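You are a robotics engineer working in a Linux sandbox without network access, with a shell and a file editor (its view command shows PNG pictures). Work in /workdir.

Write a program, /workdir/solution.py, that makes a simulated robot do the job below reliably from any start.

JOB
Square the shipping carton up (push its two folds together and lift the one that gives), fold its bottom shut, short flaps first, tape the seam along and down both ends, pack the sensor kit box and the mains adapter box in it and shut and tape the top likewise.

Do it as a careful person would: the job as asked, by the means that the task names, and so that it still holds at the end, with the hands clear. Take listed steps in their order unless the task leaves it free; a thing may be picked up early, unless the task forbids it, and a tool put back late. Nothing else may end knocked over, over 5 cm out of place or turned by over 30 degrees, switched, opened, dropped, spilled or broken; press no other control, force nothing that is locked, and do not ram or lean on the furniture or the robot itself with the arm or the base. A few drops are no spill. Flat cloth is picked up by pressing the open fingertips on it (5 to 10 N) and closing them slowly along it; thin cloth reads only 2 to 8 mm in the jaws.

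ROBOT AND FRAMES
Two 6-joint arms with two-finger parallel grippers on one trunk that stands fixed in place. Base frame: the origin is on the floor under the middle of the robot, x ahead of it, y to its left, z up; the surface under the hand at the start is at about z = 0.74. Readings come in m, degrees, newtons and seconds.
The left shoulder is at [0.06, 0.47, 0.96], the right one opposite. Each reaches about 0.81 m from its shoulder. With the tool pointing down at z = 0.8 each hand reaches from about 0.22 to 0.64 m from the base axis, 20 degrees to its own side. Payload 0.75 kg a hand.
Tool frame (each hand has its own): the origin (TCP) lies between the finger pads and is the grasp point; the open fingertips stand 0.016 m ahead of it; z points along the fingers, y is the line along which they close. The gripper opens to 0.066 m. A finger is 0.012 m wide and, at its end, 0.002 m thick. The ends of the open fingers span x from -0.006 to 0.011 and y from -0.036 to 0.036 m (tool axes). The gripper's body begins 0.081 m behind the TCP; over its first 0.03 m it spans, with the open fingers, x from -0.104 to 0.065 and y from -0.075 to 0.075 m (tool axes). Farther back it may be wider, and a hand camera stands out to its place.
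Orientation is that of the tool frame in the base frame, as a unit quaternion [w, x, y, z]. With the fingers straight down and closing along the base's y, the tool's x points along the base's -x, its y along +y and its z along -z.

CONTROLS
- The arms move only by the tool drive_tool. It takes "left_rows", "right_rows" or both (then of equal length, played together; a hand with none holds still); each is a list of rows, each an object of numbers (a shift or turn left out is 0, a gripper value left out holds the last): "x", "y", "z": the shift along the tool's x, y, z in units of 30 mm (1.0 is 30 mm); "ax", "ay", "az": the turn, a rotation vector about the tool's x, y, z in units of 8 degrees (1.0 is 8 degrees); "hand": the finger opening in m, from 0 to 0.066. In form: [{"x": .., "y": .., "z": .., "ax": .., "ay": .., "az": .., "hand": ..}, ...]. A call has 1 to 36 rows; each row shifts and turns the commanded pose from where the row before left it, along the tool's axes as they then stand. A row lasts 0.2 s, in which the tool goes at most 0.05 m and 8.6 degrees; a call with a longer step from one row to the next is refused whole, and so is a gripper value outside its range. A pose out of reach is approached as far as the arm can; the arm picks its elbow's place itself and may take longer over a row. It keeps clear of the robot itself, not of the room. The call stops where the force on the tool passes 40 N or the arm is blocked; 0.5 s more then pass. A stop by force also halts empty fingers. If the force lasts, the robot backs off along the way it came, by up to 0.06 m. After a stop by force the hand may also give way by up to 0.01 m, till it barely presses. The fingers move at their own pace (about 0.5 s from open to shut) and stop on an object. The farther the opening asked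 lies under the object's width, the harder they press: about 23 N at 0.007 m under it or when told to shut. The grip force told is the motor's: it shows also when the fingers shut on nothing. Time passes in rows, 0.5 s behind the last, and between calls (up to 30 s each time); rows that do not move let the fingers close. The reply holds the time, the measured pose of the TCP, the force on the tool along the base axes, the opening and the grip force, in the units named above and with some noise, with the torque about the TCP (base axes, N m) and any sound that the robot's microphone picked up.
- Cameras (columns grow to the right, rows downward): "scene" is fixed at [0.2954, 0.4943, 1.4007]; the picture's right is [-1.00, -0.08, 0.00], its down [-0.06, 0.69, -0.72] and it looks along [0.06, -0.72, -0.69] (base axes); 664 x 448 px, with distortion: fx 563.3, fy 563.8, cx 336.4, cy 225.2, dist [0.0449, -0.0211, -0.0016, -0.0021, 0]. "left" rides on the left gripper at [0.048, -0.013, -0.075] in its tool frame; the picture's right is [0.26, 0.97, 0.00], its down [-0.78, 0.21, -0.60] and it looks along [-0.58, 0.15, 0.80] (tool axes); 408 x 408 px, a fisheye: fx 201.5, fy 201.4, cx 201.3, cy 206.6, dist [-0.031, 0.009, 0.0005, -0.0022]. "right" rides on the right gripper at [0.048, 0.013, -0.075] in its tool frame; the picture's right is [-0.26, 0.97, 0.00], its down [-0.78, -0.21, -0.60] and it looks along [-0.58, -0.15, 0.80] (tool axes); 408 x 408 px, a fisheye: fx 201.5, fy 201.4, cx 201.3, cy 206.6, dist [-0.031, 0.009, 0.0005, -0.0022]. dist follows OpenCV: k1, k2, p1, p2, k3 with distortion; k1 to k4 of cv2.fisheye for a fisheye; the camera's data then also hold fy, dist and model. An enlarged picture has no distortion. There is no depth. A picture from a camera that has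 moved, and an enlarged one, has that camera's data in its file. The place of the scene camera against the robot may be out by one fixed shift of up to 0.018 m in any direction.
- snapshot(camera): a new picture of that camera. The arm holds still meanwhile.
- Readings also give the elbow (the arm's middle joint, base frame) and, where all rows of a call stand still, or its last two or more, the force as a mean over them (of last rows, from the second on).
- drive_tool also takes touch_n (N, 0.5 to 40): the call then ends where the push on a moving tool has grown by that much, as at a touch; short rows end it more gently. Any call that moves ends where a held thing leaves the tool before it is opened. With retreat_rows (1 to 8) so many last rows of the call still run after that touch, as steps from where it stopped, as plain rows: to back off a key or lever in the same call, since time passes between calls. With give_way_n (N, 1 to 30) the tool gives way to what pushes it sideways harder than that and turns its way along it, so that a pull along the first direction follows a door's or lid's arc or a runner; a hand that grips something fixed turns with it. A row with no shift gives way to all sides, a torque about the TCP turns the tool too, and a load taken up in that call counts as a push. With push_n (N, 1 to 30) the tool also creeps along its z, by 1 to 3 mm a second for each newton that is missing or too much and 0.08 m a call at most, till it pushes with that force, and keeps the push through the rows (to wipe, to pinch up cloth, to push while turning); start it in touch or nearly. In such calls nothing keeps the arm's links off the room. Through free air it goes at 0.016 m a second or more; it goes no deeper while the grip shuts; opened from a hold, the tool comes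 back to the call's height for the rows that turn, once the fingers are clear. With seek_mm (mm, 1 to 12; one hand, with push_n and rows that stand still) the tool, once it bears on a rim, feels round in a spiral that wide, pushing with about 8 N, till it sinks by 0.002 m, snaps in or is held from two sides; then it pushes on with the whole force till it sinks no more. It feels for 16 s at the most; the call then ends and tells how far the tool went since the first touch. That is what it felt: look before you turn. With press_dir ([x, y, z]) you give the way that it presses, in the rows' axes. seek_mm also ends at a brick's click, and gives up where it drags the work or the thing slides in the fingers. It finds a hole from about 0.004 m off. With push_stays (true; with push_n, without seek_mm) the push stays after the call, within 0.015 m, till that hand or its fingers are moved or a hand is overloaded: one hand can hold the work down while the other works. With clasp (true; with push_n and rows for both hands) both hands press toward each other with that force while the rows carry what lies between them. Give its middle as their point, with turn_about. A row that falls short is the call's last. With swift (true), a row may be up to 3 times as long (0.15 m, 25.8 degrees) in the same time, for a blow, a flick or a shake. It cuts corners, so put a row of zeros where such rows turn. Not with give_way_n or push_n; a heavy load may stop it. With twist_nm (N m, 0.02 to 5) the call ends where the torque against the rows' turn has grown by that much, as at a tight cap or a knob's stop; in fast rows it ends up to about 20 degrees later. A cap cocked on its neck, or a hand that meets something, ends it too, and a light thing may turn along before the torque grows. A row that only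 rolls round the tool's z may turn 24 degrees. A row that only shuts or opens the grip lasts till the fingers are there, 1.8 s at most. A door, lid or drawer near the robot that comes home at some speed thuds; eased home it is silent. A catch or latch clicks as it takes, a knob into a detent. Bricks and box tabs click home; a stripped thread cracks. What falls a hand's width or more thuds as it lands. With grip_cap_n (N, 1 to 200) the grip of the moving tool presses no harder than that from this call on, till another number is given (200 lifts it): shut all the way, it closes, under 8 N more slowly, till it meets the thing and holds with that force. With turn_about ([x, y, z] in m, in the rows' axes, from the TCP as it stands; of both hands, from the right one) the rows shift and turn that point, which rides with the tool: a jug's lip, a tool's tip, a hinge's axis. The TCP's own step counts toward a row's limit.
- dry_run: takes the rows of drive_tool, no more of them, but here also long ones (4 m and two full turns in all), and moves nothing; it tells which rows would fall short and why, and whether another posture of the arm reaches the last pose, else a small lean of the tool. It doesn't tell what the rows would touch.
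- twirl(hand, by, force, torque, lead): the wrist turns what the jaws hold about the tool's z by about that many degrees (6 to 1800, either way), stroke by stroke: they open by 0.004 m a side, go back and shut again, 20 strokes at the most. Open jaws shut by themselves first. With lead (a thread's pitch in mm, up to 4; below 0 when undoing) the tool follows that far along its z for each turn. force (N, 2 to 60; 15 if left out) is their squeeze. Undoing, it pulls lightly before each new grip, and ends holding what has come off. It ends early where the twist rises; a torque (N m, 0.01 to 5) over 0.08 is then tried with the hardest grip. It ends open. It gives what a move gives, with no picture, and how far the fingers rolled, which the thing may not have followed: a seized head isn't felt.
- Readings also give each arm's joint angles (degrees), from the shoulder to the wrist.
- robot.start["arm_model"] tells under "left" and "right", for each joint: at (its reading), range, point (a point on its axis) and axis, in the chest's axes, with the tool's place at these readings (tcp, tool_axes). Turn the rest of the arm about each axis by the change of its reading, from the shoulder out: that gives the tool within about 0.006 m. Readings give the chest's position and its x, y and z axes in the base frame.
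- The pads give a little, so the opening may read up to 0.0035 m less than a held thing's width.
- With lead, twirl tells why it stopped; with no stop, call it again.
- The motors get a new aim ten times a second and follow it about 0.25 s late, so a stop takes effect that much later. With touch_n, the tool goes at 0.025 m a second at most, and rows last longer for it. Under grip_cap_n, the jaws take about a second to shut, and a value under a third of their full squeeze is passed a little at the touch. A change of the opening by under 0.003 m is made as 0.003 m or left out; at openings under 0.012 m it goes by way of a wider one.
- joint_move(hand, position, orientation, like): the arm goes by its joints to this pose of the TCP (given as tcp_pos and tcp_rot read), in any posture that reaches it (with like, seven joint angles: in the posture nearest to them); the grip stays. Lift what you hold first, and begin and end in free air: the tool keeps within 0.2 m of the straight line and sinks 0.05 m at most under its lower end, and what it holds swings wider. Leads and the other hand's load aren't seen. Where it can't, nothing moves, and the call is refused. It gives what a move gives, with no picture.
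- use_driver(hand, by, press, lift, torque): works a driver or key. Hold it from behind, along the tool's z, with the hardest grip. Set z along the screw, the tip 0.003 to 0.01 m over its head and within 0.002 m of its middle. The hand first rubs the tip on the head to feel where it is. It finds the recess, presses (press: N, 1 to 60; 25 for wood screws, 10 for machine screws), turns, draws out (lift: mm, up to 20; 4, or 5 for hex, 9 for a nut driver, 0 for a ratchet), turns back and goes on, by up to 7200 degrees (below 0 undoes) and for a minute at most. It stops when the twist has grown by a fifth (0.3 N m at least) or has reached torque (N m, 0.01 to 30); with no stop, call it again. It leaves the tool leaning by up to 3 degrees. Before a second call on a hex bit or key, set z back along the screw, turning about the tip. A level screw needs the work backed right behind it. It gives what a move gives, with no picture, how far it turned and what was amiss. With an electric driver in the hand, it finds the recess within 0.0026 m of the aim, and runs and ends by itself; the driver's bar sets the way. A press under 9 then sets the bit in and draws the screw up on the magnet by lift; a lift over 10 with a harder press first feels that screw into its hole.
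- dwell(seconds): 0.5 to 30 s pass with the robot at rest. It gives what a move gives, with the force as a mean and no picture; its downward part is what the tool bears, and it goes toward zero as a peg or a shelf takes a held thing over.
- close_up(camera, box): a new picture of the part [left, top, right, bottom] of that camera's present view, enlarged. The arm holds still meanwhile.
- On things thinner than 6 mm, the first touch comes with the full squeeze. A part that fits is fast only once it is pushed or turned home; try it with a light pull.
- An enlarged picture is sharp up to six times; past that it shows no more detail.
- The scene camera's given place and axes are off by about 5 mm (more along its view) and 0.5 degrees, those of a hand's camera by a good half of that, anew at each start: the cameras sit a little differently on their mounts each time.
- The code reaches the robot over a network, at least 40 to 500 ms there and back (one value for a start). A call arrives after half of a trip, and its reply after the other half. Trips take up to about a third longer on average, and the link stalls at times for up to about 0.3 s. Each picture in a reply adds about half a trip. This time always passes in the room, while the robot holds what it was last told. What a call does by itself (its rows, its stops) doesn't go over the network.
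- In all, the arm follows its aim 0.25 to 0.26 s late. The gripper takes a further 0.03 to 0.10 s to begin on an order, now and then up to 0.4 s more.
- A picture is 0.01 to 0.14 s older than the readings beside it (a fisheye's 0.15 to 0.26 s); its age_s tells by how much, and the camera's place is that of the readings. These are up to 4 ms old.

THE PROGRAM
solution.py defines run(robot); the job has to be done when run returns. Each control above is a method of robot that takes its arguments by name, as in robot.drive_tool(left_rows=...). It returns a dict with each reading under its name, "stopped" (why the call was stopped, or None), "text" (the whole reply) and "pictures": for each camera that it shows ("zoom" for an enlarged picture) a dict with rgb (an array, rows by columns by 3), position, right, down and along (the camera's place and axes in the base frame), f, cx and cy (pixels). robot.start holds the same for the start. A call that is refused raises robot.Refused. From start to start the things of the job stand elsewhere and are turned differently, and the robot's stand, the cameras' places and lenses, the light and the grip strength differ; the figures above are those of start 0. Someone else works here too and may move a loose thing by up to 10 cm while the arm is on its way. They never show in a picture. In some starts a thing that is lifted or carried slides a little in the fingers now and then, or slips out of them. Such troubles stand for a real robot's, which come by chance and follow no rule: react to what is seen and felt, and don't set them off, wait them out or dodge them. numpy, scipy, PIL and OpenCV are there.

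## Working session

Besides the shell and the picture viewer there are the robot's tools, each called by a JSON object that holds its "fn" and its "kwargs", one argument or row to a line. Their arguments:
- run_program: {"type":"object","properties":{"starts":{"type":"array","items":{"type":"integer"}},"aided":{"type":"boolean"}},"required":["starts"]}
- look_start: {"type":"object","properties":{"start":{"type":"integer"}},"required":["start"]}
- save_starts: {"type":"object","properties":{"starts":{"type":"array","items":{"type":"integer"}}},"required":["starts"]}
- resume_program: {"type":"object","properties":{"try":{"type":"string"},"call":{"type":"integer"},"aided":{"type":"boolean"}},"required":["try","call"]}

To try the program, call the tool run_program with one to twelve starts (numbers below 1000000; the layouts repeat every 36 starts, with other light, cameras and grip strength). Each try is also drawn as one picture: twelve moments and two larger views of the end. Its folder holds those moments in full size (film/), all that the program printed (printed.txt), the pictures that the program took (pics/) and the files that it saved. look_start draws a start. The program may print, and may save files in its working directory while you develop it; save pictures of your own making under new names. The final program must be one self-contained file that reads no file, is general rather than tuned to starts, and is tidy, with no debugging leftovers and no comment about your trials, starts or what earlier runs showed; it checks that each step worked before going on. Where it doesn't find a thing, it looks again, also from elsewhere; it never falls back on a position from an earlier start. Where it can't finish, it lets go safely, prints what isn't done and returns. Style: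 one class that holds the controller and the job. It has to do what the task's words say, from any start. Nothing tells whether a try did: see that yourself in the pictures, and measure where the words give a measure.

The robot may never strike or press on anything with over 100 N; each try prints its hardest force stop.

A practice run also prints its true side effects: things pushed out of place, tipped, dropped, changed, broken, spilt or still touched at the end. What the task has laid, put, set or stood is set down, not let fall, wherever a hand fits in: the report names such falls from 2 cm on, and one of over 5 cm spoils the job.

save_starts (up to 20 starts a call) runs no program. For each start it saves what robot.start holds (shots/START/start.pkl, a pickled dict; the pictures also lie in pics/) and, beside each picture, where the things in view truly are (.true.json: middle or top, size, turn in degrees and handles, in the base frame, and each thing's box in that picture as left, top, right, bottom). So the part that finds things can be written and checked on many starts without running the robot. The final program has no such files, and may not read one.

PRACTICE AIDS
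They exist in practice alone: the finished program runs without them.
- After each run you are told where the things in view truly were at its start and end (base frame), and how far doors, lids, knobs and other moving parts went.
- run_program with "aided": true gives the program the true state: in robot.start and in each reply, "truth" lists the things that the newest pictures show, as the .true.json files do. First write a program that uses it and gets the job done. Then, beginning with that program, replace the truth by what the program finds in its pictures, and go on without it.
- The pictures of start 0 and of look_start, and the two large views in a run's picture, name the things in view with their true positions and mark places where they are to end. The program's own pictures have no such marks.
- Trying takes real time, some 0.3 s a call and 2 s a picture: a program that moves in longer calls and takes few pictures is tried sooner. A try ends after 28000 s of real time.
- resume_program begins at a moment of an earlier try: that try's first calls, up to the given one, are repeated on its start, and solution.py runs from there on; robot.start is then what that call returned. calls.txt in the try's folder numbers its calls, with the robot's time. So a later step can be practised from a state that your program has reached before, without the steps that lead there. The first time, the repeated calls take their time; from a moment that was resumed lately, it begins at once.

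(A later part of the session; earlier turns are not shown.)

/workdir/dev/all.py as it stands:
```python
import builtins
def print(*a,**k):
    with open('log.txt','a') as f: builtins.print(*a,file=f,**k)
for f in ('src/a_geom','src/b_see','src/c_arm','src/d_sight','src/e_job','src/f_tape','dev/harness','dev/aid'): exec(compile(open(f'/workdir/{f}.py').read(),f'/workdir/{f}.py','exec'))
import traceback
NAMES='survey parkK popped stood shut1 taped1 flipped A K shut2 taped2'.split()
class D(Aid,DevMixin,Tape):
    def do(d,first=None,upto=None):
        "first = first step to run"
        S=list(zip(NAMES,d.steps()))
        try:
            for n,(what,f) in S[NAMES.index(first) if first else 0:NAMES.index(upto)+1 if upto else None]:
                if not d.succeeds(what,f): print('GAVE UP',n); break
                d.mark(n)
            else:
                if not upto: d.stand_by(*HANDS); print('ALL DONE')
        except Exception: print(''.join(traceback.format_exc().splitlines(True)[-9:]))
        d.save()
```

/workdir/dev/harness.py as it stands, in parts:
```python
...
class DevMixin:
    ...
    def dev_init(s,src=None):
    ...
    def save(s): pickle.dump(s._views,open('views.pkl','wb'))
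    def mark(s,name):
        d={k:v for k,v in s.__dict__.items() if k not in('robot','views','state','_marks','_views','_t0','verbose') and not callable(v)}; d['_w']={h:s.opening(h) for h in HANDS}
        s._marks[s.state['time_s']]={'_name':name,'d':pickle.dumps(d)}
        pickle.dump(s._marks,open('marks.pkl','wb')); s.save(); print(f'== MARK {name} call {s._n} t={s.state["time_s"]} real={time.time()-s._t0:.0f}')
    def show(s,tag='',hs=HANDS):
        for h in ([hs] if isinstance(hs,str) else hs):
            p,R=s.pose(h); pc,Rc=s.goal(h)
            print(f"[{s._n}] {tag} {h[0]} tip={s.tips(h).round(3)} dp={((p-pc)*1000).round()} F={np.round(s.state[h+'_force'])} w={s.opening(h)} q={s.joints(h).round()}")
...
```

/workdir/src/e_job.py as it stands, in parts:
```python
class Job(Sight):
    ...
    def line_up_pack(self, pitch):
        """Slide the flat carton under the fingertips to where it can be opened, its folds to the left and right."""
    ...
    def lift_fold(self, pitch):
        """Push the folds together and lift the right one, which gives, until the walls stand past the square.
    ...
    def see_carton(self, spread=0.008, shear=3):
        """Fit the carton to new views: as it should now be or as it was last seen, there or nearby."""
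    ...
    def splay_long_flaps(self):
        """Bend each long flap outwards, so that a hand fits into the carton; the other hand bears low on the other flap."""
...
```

View /workdir/runs/113_start17/film.png

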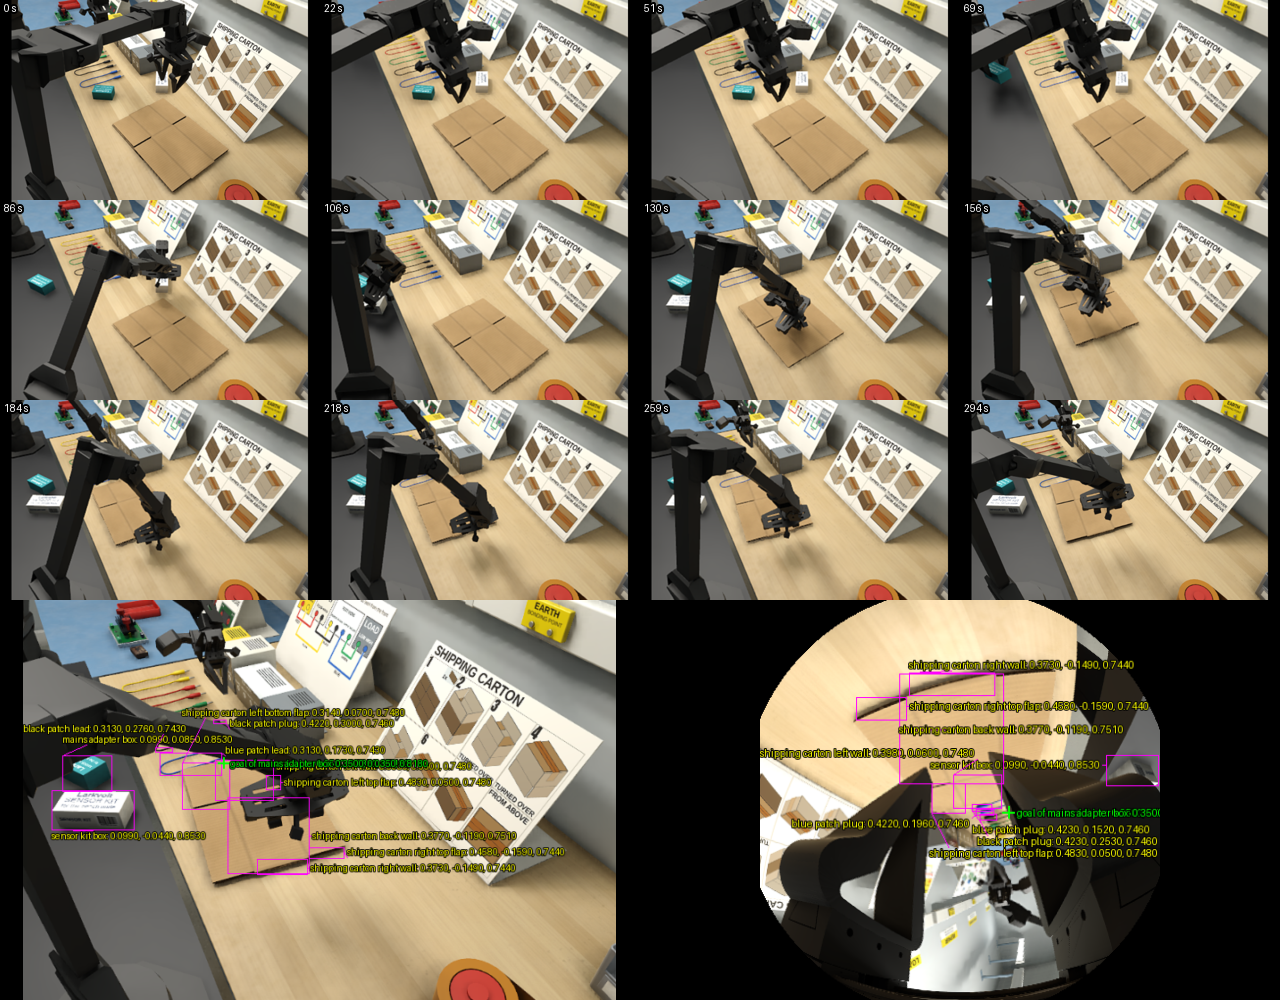

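```bash
cd /workdir && cat > solution.py <<'E'
exec(open('/workdir/dev/all.py').read())
def run(robot):
    d=D(robot); globals()['ATTEMPTS']=1
    def trace():
        pl=d.play
        def p(*a,**k):
            pl(*a,**k); d.fl(); print(); d.show('     ')
        d.play=p
    if robot.start['time_s']<1:
        d.dev_init(); d.verbose=('pop',)
        d.do('','parkK'); d.line_up_pack(58); d.mark('lined'); trace()
        try: d.lift_fold(58)
        except Trouble as e: print(e)
        d.save(); return
    d.dev_init('113'); name=d._marks[max(d._marks)]['_name']; d.see_carton(); trace()
    if name=='flipped':
        d.splay_long_flaps()
    else:
        d.do('shut2','shut2')
E
```

```text
(no output)
```

{"fn": "run_program", "kwargs": {
  "starts": [17],
  "aided": true
}}

```text
start 17: the program crashed; ended at 134 s after 58 calls; force stops 0; side effects: pk adapter is still touched; picture: runs/114_start17/film.png
truly, at the start (base frame, m): shipping carton middle [0.428, -0.208, 0.742], turned -80.0 degrees; sensor kit box middle [0.572, 0.004, 0.76], turned -118.0 degrees; shipping carton inside top [0.384, -0.216, 0.818], turned -80.0 degrees; mains adapter box middle [0.315, 0.05, 0.76], turned 147.0 degrees; shipping carton back wall middle [0.455, -0.356, 0.751], turned to 178.0 degrees (shut 90.0, open 0.0); shipping carton back bottom flap middle [0.368, -0.372, 0.751], turned to 0.0 degrees (shut 90.0, open 0.0); shipping carton right wall middle [0.46, -0.385, 0.744], turned to 2.0 degrees (shut 90.0, open 0.0); shipping carton back top flap middle [0.542, -0.34, 0.751], turned to 0.0 degrees (shut 90.0, open 0.0); shipping carton right bottom flap middle [0.377, -0.4, 0.744], turned to -0.0 degrees (shut 90.0, open 0.0);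 shipping carton left wall middle [0.423, -0.178, 0.748], turned to 2.0 degrees (shut 90.0, open 0.0); shipping carton front bottom flap middle [0.341, -0.224, 0.742], turned to 0.0 degrees (shut 90.0, open 0.0); shipping carton right top flap middle [0.544, -0.37, 0.744], turned to -0.0 degrees (shut 90.0, open 0.0); shipping carton left bottom flap middle [0.339, -0.194, 0.748], turned to 0.0 degrees (shut 90.0, open 0.0); blue patch plug middle [0.422, 0.148, 0.746], turned -90.0 degrees; shipping carton front top flap middle [0.515, -0.192, 0.742], turned to 0.0 degrees (shut 90.0, open 0.0); shipping carton left top flap middle [0.506, -0.163, 0.748], turned to 0.0 degrees (shut 90.0, open 0.0)
truly, at the end (base frame, m): shipping carton middle [0.412, -0.106, 0.742], turned -82.0 degrees; sensor kit box middle [0.58, 0.025, 0.76], turned -129.0 degrees; shipping carton inside top [0.367, -0.112, 0.818], turned -82.0 degrees; mains adapter box middle [0.296, 0.357, 1.065], turned 179.0 degrees; shipping carton back wall middle [0.433, -0.254, 0.751], turned to 178.0 degrees (shut 90.0, open 0.0); shipping carton right wall middle [0.437, -0.284, 0.744], turned to 2.0 degrees (shut 90.0, open 0.0); shipping carton back bottom flap middle [0.345, -0.266, 0.751], turned to 0.0 degrees (shut 90.0, open 0.0); shipping carton right bottom flap middle [0.353, -0.296, 0.744], turned to 0.1 degrees (shut 90.0, open 0.0); shipping carton back top flap middle [0.52, -0.242, 0.751], turned to 0.0 degrees (shut 90.0, open 0.0); shipping carton right top flap middle [0.521, -0.272, 0.744], turned to 0.1 degrees (shut 90.0, open 0.0); shipping carton front bottom flap middle [0.324, -0.118, 0.742], turned to -0.0 degrees (shut 90.0, open 0.0); shipping carton left wall middle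 [0.407, -0.076, 0.748], turned to 2.0 degrees (shut 90.0, open 0.0); shipping carton front top flap middle [0.5, -0.093, 0.742], turned to 0.1 degrees (shut 90.0, open 0.0); shipping carton left bottom flap middle [0.323, -0.088, 0.748], turned to 0.0 degrees (shut 90.0, open 0.0); shipping carton left top flap middle [0.492, -0.064, 0.748], turned to 0.0 degrees (shut 90.0, open 0.0); green patch lead middle [0.313, 0.38, 0.743]
truly, parts that move: shipping carton back wall turns from 90 (shut) to 0 (open) degrees: 178 at the start, 178 to 178 on the way, 178 at the end; shipping carton back bottom flap turns from 90 (shut) to 0 (open) degrees: 0 at the start, 0 to 0 on the way, 0 at the end; shipping carton right wall turns from 90 (shut) to 0 (open) degrees: 2 at the start, 2 to 2 on the way, 2 at the end; shipping carton back top flap turns from 90 (shut) to 0 (open) degrees: 0 at the start, 0 to 0 on the way, 0 at the end; shipping carton right bottom flap turns from 90 (shut) to 0 (open) degrees: -0 at the start, -0 to 0.1 on the way, 0.1 at the end; shipping carton left wall turns from 90 (shut) to 0 (open) degrees: 2 at the start, 2 to 2 on the way, 2 at the end; shipping carton front bottom flap turns from 90 (shut) to 0 (open) degrees: 0 at the start, 0 to 0 on the way, -0 at the end; shipping carton right top flap turns from 90 (shut) to 0 (open) degrees: -0 at the start, -0 to 0.1 on the way, 0.1 at the end
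Traceback (most recent call last):
  File "solution.py", line 11, in run
    d.do('','parkK'); d.line_up_pack(58); d.mark('lined'); trace()
                      ~~~~~~~~~~~~~~^^^^
  File "/workdir/src/e_job.py", line 171, in line_up_pack
    self.stand_by("left")
    ~~~~~~~~~~~~~^^^^^^^^
  File "/workdir/src/d_sight.py", line 191, in stand_by
    self.approach(self.choose([(hand, [tips_at(vec(0.3, 0.36 * SIDE[hand], 1.06), aim(0, 80))], 1)]), exactly=False)
    ~~~~~~~~~~~~~^^^^^^^^^^^^^^^^^^^^^^^^^^^^^^^^^^^^^^^^^^^^^^^^^^^^^^^^^^^^^^^^^^^^^^^^^^^^^^^^^^^^^^^^^^^^^^^^^^^
  File "/workdir/src/c_arm.py", line 296, in approach
    self.swing(hand, self.inverse(hand, way[0], bend), grip)
    ~~~~~~~~~~^^^^^^^^^^^^^^^^^^^^^^^^^^^^^^^^^^^^^^^^^^^^^^
  File "/workdir/src/c_arm.py", line 317, in swing
    raise Astray("the arm can't follow its way")
<run_path>.Astray: the arm can't follow its way
```

{"fn": "resume_program", "kwargs": {
  "try": "113_start14",
  "call": 328,
  "aided": true
}}

```text
start 14: the program ran to its end; ended at 645 s after 40 calls; force stops 0; side effects: pk node is still touched; pk adapter is still touched; picture: runs/115_start14/film.png
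truly, at the start (base frame, m): sensor kit box middle [0.562, 0.087, 0.76], turned -118.0 degrees; shipping carton inside top [0.368, -0.139, 0.818], turned -82.0 degrees; mains adapter box middle [0.357, 0.054, 0.76], turned -177.0 degrees; shipping carton left bottom flap middle [0.323, -0.115, 0.748], turned to 0.0 degrees (shut 90.0, open 0.0); shipping carton front bottom flap middle [0.324, -0.145, 0.742], turned to 0.0 degrees (shut 90.0, open 0.0); shipping carton left wall middle [0.407, -0.103, 0.748], turned to 2.0 degrees (shut 90.0, open 0.0); shipping carton back bottom flap middle [0.345, -0.293, 0.751], turned to 0.0 degrees (shut 90.0, open 0.0); shipping carton back wall middle [0.433, -0.281, 0.751], turned to 178.0 degrees (shut 90.0, open 0.0); shipping carton right bottom flap middle [0.353, -0.323, 0.744], turned to -0.0 degrees (shut 90.0, open 0.0); shipping carton right wall middle [0.437, -0.311, 0.744], turned to 2.0 degrees (shut 90.0, open 0.0); shipping carton left top flap middle [0.492, -0.091, 0.748], turned to 0.0 degrees (shut 90.0, open 0.0); shipping carton front top flap middle [0.5, -0.12, 0.742], turned to 0.0 degrees (shut 90.0, open 0.0); shipping carton back top flap middle [0.521, -0.269, 0.751], turned to 0.0 degrees (shut 90.0, open 0.0); shipping carton right top flap middle [0.521, -0.299, 0.744], turned to -0.0 degrees (shut 90.0, open 0.0); blue patch lead middle [0.363, 0.222, 0.743]; blue patch plug middle [0.472, 0.198, 0.746], turned -90.0 degrees
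truly, at the end (base frame, m): shipping carton middle [0.444, 0.005, 0.792], turned -91.0 degrees; sensor kit box middle [0.092, -0.046, 0.853], turned 180.0 degrees; shipping carton inside top [0.368, 0.006, 0.748], turned -91.0 degrees; mains adapter box middle [0.092, 0.085, 0.853], turned 179.0 degrees; shipping carton right top flap middle [0.367, -0.104, 0.877], turned to 0.1 degrees (shut 90.0, open 0.0); shipping carton left top flap middle [0.368, 0.11, 0.877], turned to -0.0 degrees (shut 90.0, open 0.0); shipping carton back top flap middle [0.272, 0.001, 0.876], turned to -29.3 degrees (shut 90.0, open 0.0); shipping carton right wall middle [0.366, -0.104, 0.792], turned to 87.4 degrees (shut 90.0, open 0.0); shipping carton left wall middle [0.368, 0.11, 0.792], turned to 87.4 degrees (shut 90.0, open 0.0); shipping carton back wall middle [0.291, 0.0, 0.792], turned to 92.6 degrees (shut 90.0, open 0.0); shipping carton front top flap middle [0.463, 0.005, 0.876], turned to -29.1 degrees (shut 90.0, open 0.0); shipping carton right bottom flap middle [0.365, -0.066, 0.746], turned to 89.8 degrees (shut 90.0, open 0.0); blue patch lead middle [0.363, 0.222, 0.743]; shipping carton left bottom flap middle [0.37, 0.072, 0.746], turned to 89.8 degrees (shut 90.0, open 0.0); shipping carton back bottom flap middle [0.329, 0.0, 0.742], turned to 90.1 degrees (shut 90.0, open 0.0); black patch lead middle [0.363, 0.326, 0.743]
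truly, parts that move: shipping carton left bottom flap turns from 90 (shut) to 0 (open) degrees: 0 at the start, 0 to 172 on the way, 89.8 at the end; shipping carton front bottom flap turns from 90 (shut) to 0 (open) degrees: 0 at the start, -1.5 to 90.4 on the way, 90.1 at the end; shipping carton left wall turns from 90 (shut) to 0 (open) degrees: 2 at the start, 2 to 126.1 on the way, 87.4 at the end; shipping carton back bottom flap turns from 90 (shut) to 0 (open) degrees: 0 at the start, -1.5 to 90.4 on the way, 90.1 at the end; shipping carton back wall turns from 90 (shut) to 0 (open) degrees: 178 at the start, 53.9 to 178 on the way, 92.6 at the end; shipping carton right bottom flap turns from 90 (shut) to 0 (open) degrees: -0 at the start, -0 to 172 on the way, 89.8 at the end; shipping carton right wall turns from 90 (shut) to 0 (open) degrees: 2 at the start, 2 to 126.1 on the way, 87.4 at the end; shipping carton left top flap turns from 90 (shut) to 0 (open) degrees: 0 at the start, 0 to 0 on the way, -0 at the end
```

{"fn": "resume_program", "kwargs": {
  "try": "113_start20",
  "call": 456,
  "aided": true
}}

```text
start 20: the program ran to its end; ended at 912 s after 51 calls; force stops 0; side effects: mains adapter box was let fall 2 cm into its place; picture: runs/116_start20/film.png
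truly, at the start (base frame, m): shipping carton middle [0.445, -0.134, 0.742], turned -93.0 degrees; sensor kit box middle [0.529, 0.039, 0.76], turned -173.0 degrees; shipping carton inside top [0.4, -0.131, 0.818], turned -93.0 degrees; mains adapter box middle [0.363, 0.081, 0.76], turned -167.0 degrees; shipping carton back bottom flap middle [0.347, -0.278, 0.751], turned to 0.0 degrees (shut 90.0, open 0.0); shipping carton back wall middle [0.436, -0.283, 0.751], turned to 178.0 degrees (shut 90.0, open 0.0); burnt power module middle [0.341, 0.79, 0.749], turned -84.0 degrees; long thumb nut middle [0.34, 0.906, 0.797], turned -90.0 degrees; shipping carton back top flap middle [0.524, -0.289, 0.751], turned to 0.0 degrees (shut 90.0, open 0.0); shipping carton front bottom flap middle [0.356, -0.128, 0.742], turned to 0.0 degrees (shut 90.0, open 0.0); shipping carton left bottom flap middle [0.362, -0.098, 0.748], turned to 0.0 degrees (shut 90.0, open 0.0); shipping carton left wall middle [0.447, -0.104, 0.748], turned to 2.0 degrees (shut 90.0, open 0.0); shipping carton front top flap middle [0.533, -0.139, 0.742], turned to 0.0 degrees (shut 90.0, open 0.0); shipping carton left top flap middle [0.531, -0.109, 0.748], turned to 0.0 degrees (shut 90.0, open 0.0); module cooler middle [0.341, 0.95, 0.788], turned -90.0 degrees; red tape gun middle [0.46, -0.514, 0.769], turned -7.0 degrees
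truly, at the end (base frame, m): shipping carton middle [0.404, -0.029, 0.792], turned -90.0 degrees; sensor kit box middle [0.327, -0.02, 0.765], turned -180.0 degrees; mains adapter box middle [0.329, -0.074, 0.767], turned -180.0 degrees; shipping carton back top flap middle [0.275, -0.028, 0.872], turned to 40.7 degrees (shut 90.0, open 0.0); shipping carton right top flap middle [0.326, -0.097, 0.842], turned to 86.3 degrees (shut 90.0, open 0.0); shipping carton left top flap middle [0.327, 0.042, 0.829], turned to 104.8 degrees (shut 90.0, open 0.0); shipping carton right wall middle [0.326, -0.135, 0.792], turned to 89.7 degrees (shut 90.0, open 0.0); shipping carton front top flap middle [0.382, -0.028, 0.874], turned to 35.0 degrees (shut 90.0, open 0.0); shipping carton left wall middle [0.327, 0.078, 0.792], turned to 89.6 degrees (shut 90.0, open 0.0); shipping carton back wall middle [0.25, -0.028, 0.792], turned to 90.3 degrees (shut 90.0, open 0.0); blue patch lead middle [0.314, 0.173, 0.743]; shipping carton right bottom flap middle [0.326, -0.097, 0.745], turned to 89.7 degrees (shut 90.0, open 0.0); black patch lead middle [0.313, 0.276, 0.743]; blue patch plug middle [0.424, 0.153, 0.746], turned -88.0 degrees; blue patch plug middle [0.422, 0.196, 0.746], turned -90.0 degrees; black patch plug middle [0.423, 0.251, 0.746], turned -92.0 degrees
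truly, parts that move: shipping carton back bottom flap turns from 90 (shut) to 0 (open) degrees: 0 at the start, -1.5 to 90.5 on the way, 90 at the end; shipping carton back wall turns from 90 (shut) to 0 (open) degrees: 178 at the start, 45 to 178 on the way, 90.3 at the end; shipping carton back top flap turns from 90 (shut) to 0 (open) degrees: 0 at the start, -64.1 to 91.3 on the way, 40.7 at the end; shipping carton front bottom flap turns from 90 (shut) to 0 (open) degrees: 0 at the start, -1.4 to 90.4 on the way, 90 at the end; shipping carton left bottom flap turns from 90 (shut) to 0 (open) degrees: 0 at the start, 0 to 172 on the way, 89.7 at the end; shipping carton left wall turns from 90 (shut) to 0 (open) degrees: 2 at the start, 2 to 135 on the way, 89.6 at the end; shipping carton front top flap turns from 90 (shut) to 0 (open) degrees: 0 at the start, -84.6 to 74 on the way, 35 at the end; shipping carton left top flap turns from 90 (shut) to 0 (open) degrees: 0 at the start, 0 to 172 on the way, 104.8 at the end
```

```bash
cd /workdir; ls runs | tail -3; sed -n '/MARK lined/,$p' runs/114*/log.txt | cut -c1-150; cut -c1-150 runs/115*/log.txt; cut -c1-150 runs/116*/log.txt
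```

```text
114_start17
115_start14
116_start20
restored 113_start14 flipped 605.2 605.3 5.1
[332] upr true 372 2 89 -2 -0 0 1 -0 | guess -0 0 0 | fit 7 0 -0 0 -1 -2 0 -0 [0.64 0.64]
[334]  wall 87 l-0 r0 f-0 b1 c=[0.372 0.002 0.792] yaw=89 tilt=90
[334]       l tip=[0.33  0.005 0.938] dp=[-1.  2. -7.] F=[-4.  4. -1.] w=0.0 q=[ 52.  25.  79.  24.  61. -60.]
[334]       r tip=[ 0.271 -0.142  1.033] dp=[-1. -1. -4.] F=[2. 2. 0.] w=0.066 q=[ 59. -19. 121.  -4.  39.   6.]
[336]  wall 87 l-0 r0 f-0 b1 c=[0.372 0.002 0.792] yaw=89 tilt=90
[336]       l tip=[0.332 0.005 0.888] dp=[ 1.  2. -7.] F=[ 0. -2.  2.] w=0.0 q=[ 51.  29.  84.  27.  54. -64.]
[336]       r tip=[ 0.271 -0.142  1.033] dp=[-1. -2. -4.] F=[3. 2. 1.] w=0.066 q=[ 59. -19. 121.  -4.  39.   6.]
[338]  wall 87 l-0 r0 f-0 b1 c=[0.372 0.002 0.792] yaw=89 tilt=90
[338]       l tip=[0.331 0.004 0.889] dp=[-0.  2. -5.] F=[ 5. -7. -2.] w=0.0 q=[ 51.  28.  84.  27.  53. -65.]
[338]       r tip=[ 0.271 -0.142  1.033] dp=[-1. -2. -4.] F=[ 2.  2. -0.] w=0.066 q=[ 59. -19. 121.  -4.  39.   6.]
[340]  wall 87 l-0 r0 f-0 b1 c=[0.372 0.002 0.792] yaw=89 tilt=90
[340]       l tip=[0.331 0.004 0.893] dp=[ 0.  1. -1.] F=[ 2. -1. -2.] w=0.0 q=[ 51.  28.  84.  27.  53. -65.]
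[340]       r tip=[ 0.271 -0.142  1.033] dp=[-1. -2. -4.] F=[ 2.  2. -0.] w=0.066 q=[ 59. -19. 121.  -4.  39.   6.]
[342]  wall 87 l-0 r0 f-0 b1 c=[0.372 0.002 0.792] yaw=89 tilt=90
[342]       l tip=[0.331 0.003 0.895] dp=[0. 0. 1.] F=[ 0. -1. -2.] w=0.0 q=[ 51.  28.  84.  27.  53. -66.]
[342]       r tip=[ 0.427 -0.002  0.934] dp=[ -0.  -2. -10.] F=[0. 0. 3.] w=0.0 q=[ 47.  33.  67.  16.  58. -35.]
[344]  wall 87 l-0 r0 f-0 b1 c=[0.372 0.002 0.792] yaw=89 tilt=90
[344]       l tip=[0.332 0.003 0.896] dp=[1. 0. 1.] F=[ 2. -2. -2.] w=0.0 q=[ 51.  28.  84.  27.  53. -66.]
[344]       r tip=[ 0.427 -0.002  0.885] dp=[-0. -3. -9.] F=[1. 0. 2.] w=0.0 q=[ 47.  36.  72.  17.  50. -38.]
[346]  wall 87 l-0 r0 f-0 b1 c=[0.372 0.002 0.792] yaw=89 tilt=90
[346]       l tip=[0.331 0.003 0.896] dp=[0. 0. 2.] F=[ 2. -2. -2.] w=0.0 q=[ 51.  28.  84.  27.  53. -66.]
[346]       r tip=[ 0.426 -0.001  0.885] dp=[-1. -2. -9.] F=[ 1.  2. -3.] w=0.0 q=[ 47.  36.  72.  18.  50. -39.]
[348]  wall 87 l-0 r0 f-0 b1 c=[0.372 0.002 0.792] yaw=89 tilt=90
[348]       l tip=[0.331 0.003 0.896] dp=[0. 0. 2.] F=[ 1. -3. -1.] w=0.0 q=[ 51.  28.  84.  27.  53. -66.]
[348]       r tip=[0.427 0.002 0.894] dp=[-0.  1. -1.] F=[ 1.  2. -2.] w=0.0 q=[ 47.  35.  72.  18.  50. -39.]
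[350]  wall 87 l-0 r0 f-3 b-4 c=[0.372 0.002 0.793] yaw=90 tilt=90
[350]       l tip=[0.313 0.004 0.882] dp=[6. 1. 5.] F=[ 5. -6.  1.] w=0.0 q=[ 53.  26.  90.  28.  48. -66.]
[350]       r tip=[0.444 0.004 0.896] dp=[-6.  3.  1.] F=[-8. -6.  0.] w=0.0 q=[ 46.  38.  66.  19.  53. -40.]
[352]  wall 87 l-0 r0 f-61 b-16 c=[0.376 0.004 0.792] yaw=91 tilt=90
[352]       l tip=[0.302 0.005 0.88 ] dp=[3. 2. 3.] F=[-1.  5.  1.] w=0.0 q=[ 54.  25.  91.  28.  47. -65.]
[352]       r tip=[0.497 0.009 0.872] dp=[-6.  9.  8.] F=[-7. -4.  7.] w=0.0 q=[ 42.  49.  51.  19.  57. -43.]
[354]  wall 87 l-0 r0 f-29 b-6 c=[0.37  0.002 0.792] yaw=89 tilt=90
[354]       l tip=[0.309 0.004 0.901] dp=[-2.  1. -1.] F=[-0. -0. -3.] w=0.0 q=[ 54.  25.  88.  27.  52. -64.]
[354]       r tip=[0.445 0.004 0.897] dp=[-2.  3. -4.] F=[ 7.  6. -1.] w=0.0 q=[ 46.  38.  66.  18.  53. -39.]
[356]  wall 87 l-0 r0 f-29 b-6 c=[0.37  0.002 0.792] yaw=89 tilt=90
[356]       l tip=[0.308 0.003 0.898] dp=[1. 1. 3.] F=[ 2. -2.  0.] w=0.0 q=[ 54.  25.  88.  27.  50. -64.]
[356]       r tip=[0.465 0.003 0.877] dp=[-3.  3.  3.] F=[-7. -4.  2.] w=0.0 q=[ 44.  42.  63.  19.  53. -42.]
[358]  wall 87 l-0 r0 f-46 b-62 c=[0.368 0.003 0.792] yaw=89 tilt=90
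[358]       l tip=[0.262 0.005 0.87 ] dp=[8. 2. 6.] F=[4. 1. 8.] w=0.0 q=[ 59.  22.  99.  29.  41. -64.]
[358]       r tip=[0.473 0.005 0.874] dp=[-3.  4.  4.] F=[4. 6. 2.] w=0.0 q=[ 44.  44.  61.  19.  53. -42.]
[360]  wall 87 l-0 r0 f-29 b-29 c=[0.367 0.003 0.792] yaw=89 tilt=90
[360]       l tip=[0.31  0.003 0.904] dp=[-1.  0.  2.] F=[-4.  6.  0.] w=0.0 q=[ 54.  25.  87.  27.  52. -64.]
[360]       r tip=[0.446 0.003 0.898] dp=[-1.  2. -4.] F=[ 7.  6. -1.] w=0.0 q=[ 46.  38.  66.  18.  53. -39.]
[362]  wall 87 l-0 r0 f-29 b-29 c=[0.367 0.003 0.792] yaw=89 tilt=90
[362]       l tip=[0.309 0.024 0.962] dp=[-2.  1.  0.] F=[ 0.  0. -3.] w=0.0 q=[ 52.  18.  86.  25.  60. -61.]
[362]       r tip=[ 0.444 -0.017  0.959] dp=[-2.  2. -2.] F=[ 1.  1. -3.] w=0.0 q=[ 44.  32.  64.  17.  61. -38.]
[364]  wall 87 l-0 r0 f-29 b-29 c=[0.367 0.003 0.792] yaw=89 tilt=90
[364]       l tip=[0.28  0.146 1.035] dp=[ 0.  1. -2.] F=[ 3. -2.  1.] w=0.066 q=[ 56. -18. 120.  -1.  39.   2.]
[364]       r tip=[ 0.444 -0.017  0.96 ] dp=[-2.  2. -1.] F=[ 1.  1. -3.] w=0.0 q=[ 44.  32.  64.  17.  61. -38.]
[367]  wall 87 l-0 r0 f-29 b-29 c=[0.367 0.003 0.792] yaw=89 tilt=90
[367]       l tip=[0.28  0.147 1.035] dp=[-0.  2. -2.] F=[ 3. -3.  0.] w=0.066 q=[ 56. -19. 121.  -1.  39.   2.]
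[367]       r tip=[ 0.278 -0.139  1.034] dp=[ 1.  1. -3.] F=[2. 3. 1.] w=0.066 q=[ 58. -17. 120.  -4.  39.   6.]
[368] upr true 367 3 89 -3 -0 0 -29 -29 | guess 12 -1 -0 | fit 7 -0 -0 1 -1 1 0 -0 [0.7  0.61]
restored 113_start20 near 863.2 863.3 8.0
[460] upr true 381 -30 89 -0 105 87 50 -42 | guess 4 11 1 | fit 4 10 1 0 -0 0 -0 4 [0.68]
[462]  wall 90 l105 r87 f-42 b50 c=[ 0.381 -0.03   0.792] yaw=89 tilt=90
[462]       l tip=[ 0.284 -0.004  0.952] dp=[-4.  1. -8.] F=[-1.  7. -0.] w=0.0659 q=[ 85.  31.  84. -63.  74. 109.]
[462]       r tip=[ 0.286 -0.164  1.034] dp=[ 0. -2. -3.] F=[2. 3. 2.] w=0.0657 q=[ 53. -21. 123.   2.  39.  -3.]
[464]  wall 90 l105 r87 f-42 b50 c=[ 0.381 -0.03   0.792] yaw=89 tilt=90
[464]       l tip=[ 0.285 -0.007  0.904] dp=[-3. -1. -7.] F=[-0. -1.  1.] w=0.0659 q=[ 85.  36.  86. -65.  72. 116.]
[464]       r tip=[ 0.286 -0.164  1.034] dp=[ 0. -2. -3.] F=[4. 3. 1.] w=0.0657 q=[ 53. -21. 123.   2.  39.  -3.]
[466]  wall 90 l105 r87 f-42 b50 c=[ 0.381 -0.03   0.792] yaw=89 tilt=90
[466]       l tip=[ 0.287 -0.005  0.906] dp=[-1.  0. -5.] F=[ 0. -8. -3.] w=0.0659 q=[ 85.  35.  86. -65.  72. 115.]
[466]       r tip=[ 0.286 -0.164  1.033] dp=[ 0. -2. -3.] F=[3. 2. 1.] w=0.0657 q=[ 53. -21. 123.   2.  39.  -3.]
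[468]  wall 90 l105 r87 f-42 b50 c=[ 0.381 -0.03   0.792] yaw=89 tilt=90
[468]       l tip=[ 0.288 -0.005  0.909] dp=[-0.  0. -2.] F=[-1. -8. -2.] w=0.0659 q=[ 85.  35.  86. -65.  72. 115.]
[468]       r tip=[ 0.286 -0.164  1.033] dp=[ 0. -2. -4.] F=[2. 2. 1.] w=0.0657 q=[ 53. -21. 123.   2.  39.  -3.]
[470]  wall 90 l105 r87 f-42 b50 c=[ 0.381 -0.03   0.792] yaw=89 tilt=90
[470]       l tip=[ 0.322 -0.003  0.899] dp=[-0.  2.  1.] F=[-1.  7.  2.] w=0.0659 q=[ 81.  36.  86. -67.  68. 115.]
[470]       r tip=[ 0.286 -0.164  1.033] dp=[-0. -2. -4.] F=[3. 2. 0.] w=0.0657 q=[ 53. -21. 123.   2.  39.  -3.]
[472]  wall 90 l105 r90 f-42 b90 c=[ 0.384 -0.029  0.792] yaw=89 tilt=90
[472]       l tip=[ 0.369 -0.005  0.854] dp=[3. 0. 5.] F=[-2.  4.  9.] w=0.0659 q=[ 76.  43.  83. -72.  62. 118.]
[472]       r tip=[ 0.283 -0.163  1.033] dp=[-3. -2. -4.] F=[1. 2. 0.] w=0.0657 q=[ 53. -21. 123.   2.  39.  -3.]
[474]  wall 90 l105 r90 f-42 b90 c=[ 0.384 -0.029  0.792] yaw=89 tilt=90
[474]       l tip=[ 0.369 -0.006  0.854] dp=[ 4. -1.  5.] F=[-0.  3. 14.] w=0.0659 q=[ 76.  43.  83. -72.  62. 119.]
[474]       r tip=[ 0.283 -0.163  1.033] dp=[-2. -2. -4.] F=[1. 2. 1.] w=0.0657 q=[ 53. -21. 123.   2.  39.  -3.]
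[476]  wall 90 l105 r90 f-42 b90 c=[ 0.384 -0.029  0.792] yaw=89 tilt=90
[476]       l tip=[ 0.37  -0.007  0.854] dp=[ 4. -1.  5.] F=[-0.  2. 12.] w=0.0659 q=[ 76.  43.  83. -72.  62. 119.]
[476]       r tip=[ 0.528 -0.025  0.899] dp=[ -1.  -7. -14.] F=[-8. -5. -1.] w=0.0 q=[ 32.  48.  53.  41.  61. -72.]
[479]  wall 90 l105 r90 f-64 b90 c=[ 0.378 -0.03   0.792] yaw=87 tilt=90
[479]       l tip=[ 0.37  -0.007  0.854] dp=[ 4. -1.  5.] F=[-2.  2. 13.] w=0.0659 q=[ 76.  43.  83. -72.  62. 119.]
[479]       r tip=[ 0.543 -0.029  0.865] dp=[ 13. -11.   2.] F=[7. 1. 7.] w=0.0 q=[ 31.  51.  55.  44.  56. -77.]
[481]  wall 90 l105 r90 f-66 b90 c=[ 0.377 -0.03   0.792] yaw=86 tilt=90
[481]       l tip=[ 0.37  -0.007  0.854] dp=[ 4. -2.  5.] F=[-1.  3. 12.] w=0.0659 q=[ 76.  43.  83. -72.  62. 119.]
[481]       r tip=[ 0.542 -0.03   0.862] dp=[ 12. -12.  -1.] F=[ 9. -1.  7.] w=0.0 q=[ 31.  51.  56.  45.  55. -78.]
[483]  wall 90 l105 r90 f-66 b90 c=[ 0.376 -0.03   0.792] yaw=86 tilt=90
[483]       l tip=[ 0.37  -0.007  0.854] dp=[ 4. -2.  5.] F=[-1.  2. 12.] w=0.0659 q=[ 76.  43.  83. -72.  62. 119.]
[483]       r tip=[ 0.541 -0.03   0.861] dp=[ 11. -12.  -1.] F=[ 8. -3.  6.] w=0.0 q=[ 31.  51.  56.  45.  56. -78.]
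[485]  wall 90 l105 r90 f-66 b90 c=[ 0.375 -0.029  0.792] yaw=86 tilt=90
[485]       l tip=[ 0.37  -0.007  0.854] dp=[ 4. -2.  5.] F=[-0.  2. 13.] w=0.0659 q=[ 76.  43.  83. -72.  62. 119.]
[485]       r tip=[ 0.539 -0.03   0.861] dp=[ 10. -12.  -1.] F=[ 5. -5.  6.] w=0.0 q=[ 31.  51.  55.  45.  56. -78.]
[487]  wall 90 l105 r90 f-66 b90 c=[ 0.374 -0.029  0.792] yaw=86 tilt=90
[487]       l tip=[ 0.37  -0.007  0.854] dp=[ 4. -2.  5.] F=[-0.  1. 12.] w=0.0659 q=[ 76.  43.  83. -72.  62. 119.]
[487]       r tip=[ 0.539 -0.03   0.862] dp=[ 10. -12.  -1.] F=[ 5. -6.  3.] w=0.0 q=[ 31.  51.  55.  45.  56. -78.]
[489]  wall 90 l105 r90 f-2 b90 c=[ 0.374 -0.028  0.792] yaw=86 tilt=90
[489]       l tip=[ 0.37  -0.007  0.854] dp=[ 4. -2.  5.] F=[-0.  1. 14.] w=0.0659 q=[ 76.  43.  83. -72.  62. 119.]
[489]       r tip=[ 0.476 -0.017  0.901] dp=[-3.  2.  3.] F=[ 6. -1.  6.] w=0.0 q=[ 36.  39.  71.  47.  52. -79.]
[491]  wall 90 l105 r90 f74 b90 c=[ 0.368 -0.028  0.792] yaw=85 tilt=90
[491]       l tip=[0.383 0.001 0.851] dp=[18.  6.  2.] F=[ 4.  2. 10.] w=0.0655 q=[ 74.  44.  83. -73.  62. 118.]
[491]       r tip=[ 0.405 -0.007  0.871] dp=[ 1. 12. 21.] F=[ 6.  2. 20.] w=0.0 q=[ 42.  32.  91.  60.  38. -92.]
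[493]  wall 90 l105 r90 f74 b90 c=[ 0.368 -0.028  0.792] yaw=85 tilt=90
[493]       l tip=[0.383 0.001 0.851] dp=[18.  6.  2.] F=[ 4.  2. 11.] w=0.0654 q=[ 74.  44.  83. -73.  62. 118.]
[493]       r tip=[ 0.408 -0.008  0.87 ] dp=[ 3. 10. 20.] F=[ 7.  1. 23.] w=0.0 q=[ 42.  32.  92.  60.  38. -92.]
[495]  wall 90 l105 r86 f35 b41 c=[ 0.326 -0.029  0.792] yaw=90 tilt=90
[495]       l tip=[ 0.287 -0.004  0.914] dp=[ 1.  1. -3.] F=[ 2. -8. -2.] w=0.0659 q=[ 85.  34.  86. -65.  72. 115.]
[495]       r tip=[ 0.463 -0.006  0.907] dp=[-21.  13.  -9.] F=[-8. -6.  1.] w=0.0 q=[ 37.  39.  69.  45.  54. -76.]
[497]  wall 90 l105 r86 f35 b41 c=[ 0.326 -0.029  0.792] yaw=90 tilt=90
[497]       l tip=[0.283 0.123 1.033] dp=[-2.  0. -3.] F=[ 2. -5.  2.] w=0.0659 q=[ 59. -14. 117.  -5.  38.   7.]
[497]       r tip=[ 0.464 -0.006  0.908] dp=[-20.  13.  -9.] F=[-6. -5. -0.] w=0.0 q=[ 37.  39.  69.  45.  54. -76.]
[500]  wall 90 l105 r86 f35 b41 c=[ 0.326 -0.029  0.792] yaw=90 tilt=90
[500]       l tip=[0.283 0.123 1.033] dp=[-2.  0. -4.] F=[ 1. -4.  1.] w=0.0659 q=[ 59. -14. 117.  -5.  38.   7.]
[500]       r tip=[ 0.287 -0.164  1.033] dp=[ 1. -2. -3.] F=[3. 2. 2.] w=0.0658 q=[ 53. -21. 123.   2.  39.  -4.]
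[501] upr true 326 -29 90 0 105 86 41 35 | guess 58 9 0 | fit 4 10 1 -1 -2 -1 1 -0 [7.   0.66]
   let up far -1 27
Could not fold its top shut: the far flap didn't go down.
   at call 501 907.7 ['shut_top', 'let_up', 'require']
[503]  wall 90 l105 r86 f35 b41 c=[ 0.326 -0.029  0.792] yaw=90 tilt=90
[503]       l tip=[0.228 0.122 1.033] dp=[-2. -0. -4.] F=[ 2. -4.  0.] w=0.0659 q=[ 70. -19. 121. -16.  40.  24.]
[503]       r tip=[ 0.286 -0.165  1.033] dp=[ 0. -3. -4.] F=[3. 3. 1.] w=0.0658 q=[ 53. -21. 123.   2.  39.  -4.]
[506]  wall 90 l105 r86 f35 b41 c=[ 0.326 -0.029  0.792] yaw=90 tilt=90
[506]       l tip=[0.228 0.123 1.032] dp=[-1.  1. -4.] F=[ 2. -4.  1.] w=0.0659 q=[ 70. -19. 121. -16.  41.  24.]
[506]       r tip=[ 0.235 -0.165  1.034] dp=[ 2. -2. -3.] F=[2. 3. 1.] w=0.0658 q=[ 63. -26. 127.  -7.  40.  11.]
[507] upr true 326 -29 90 0 105 86 41 35 | guess 4 10 1 | fit 4 10 1 -1 -1 -1 1 -0 [0.67]
GAVE UP shut2
```

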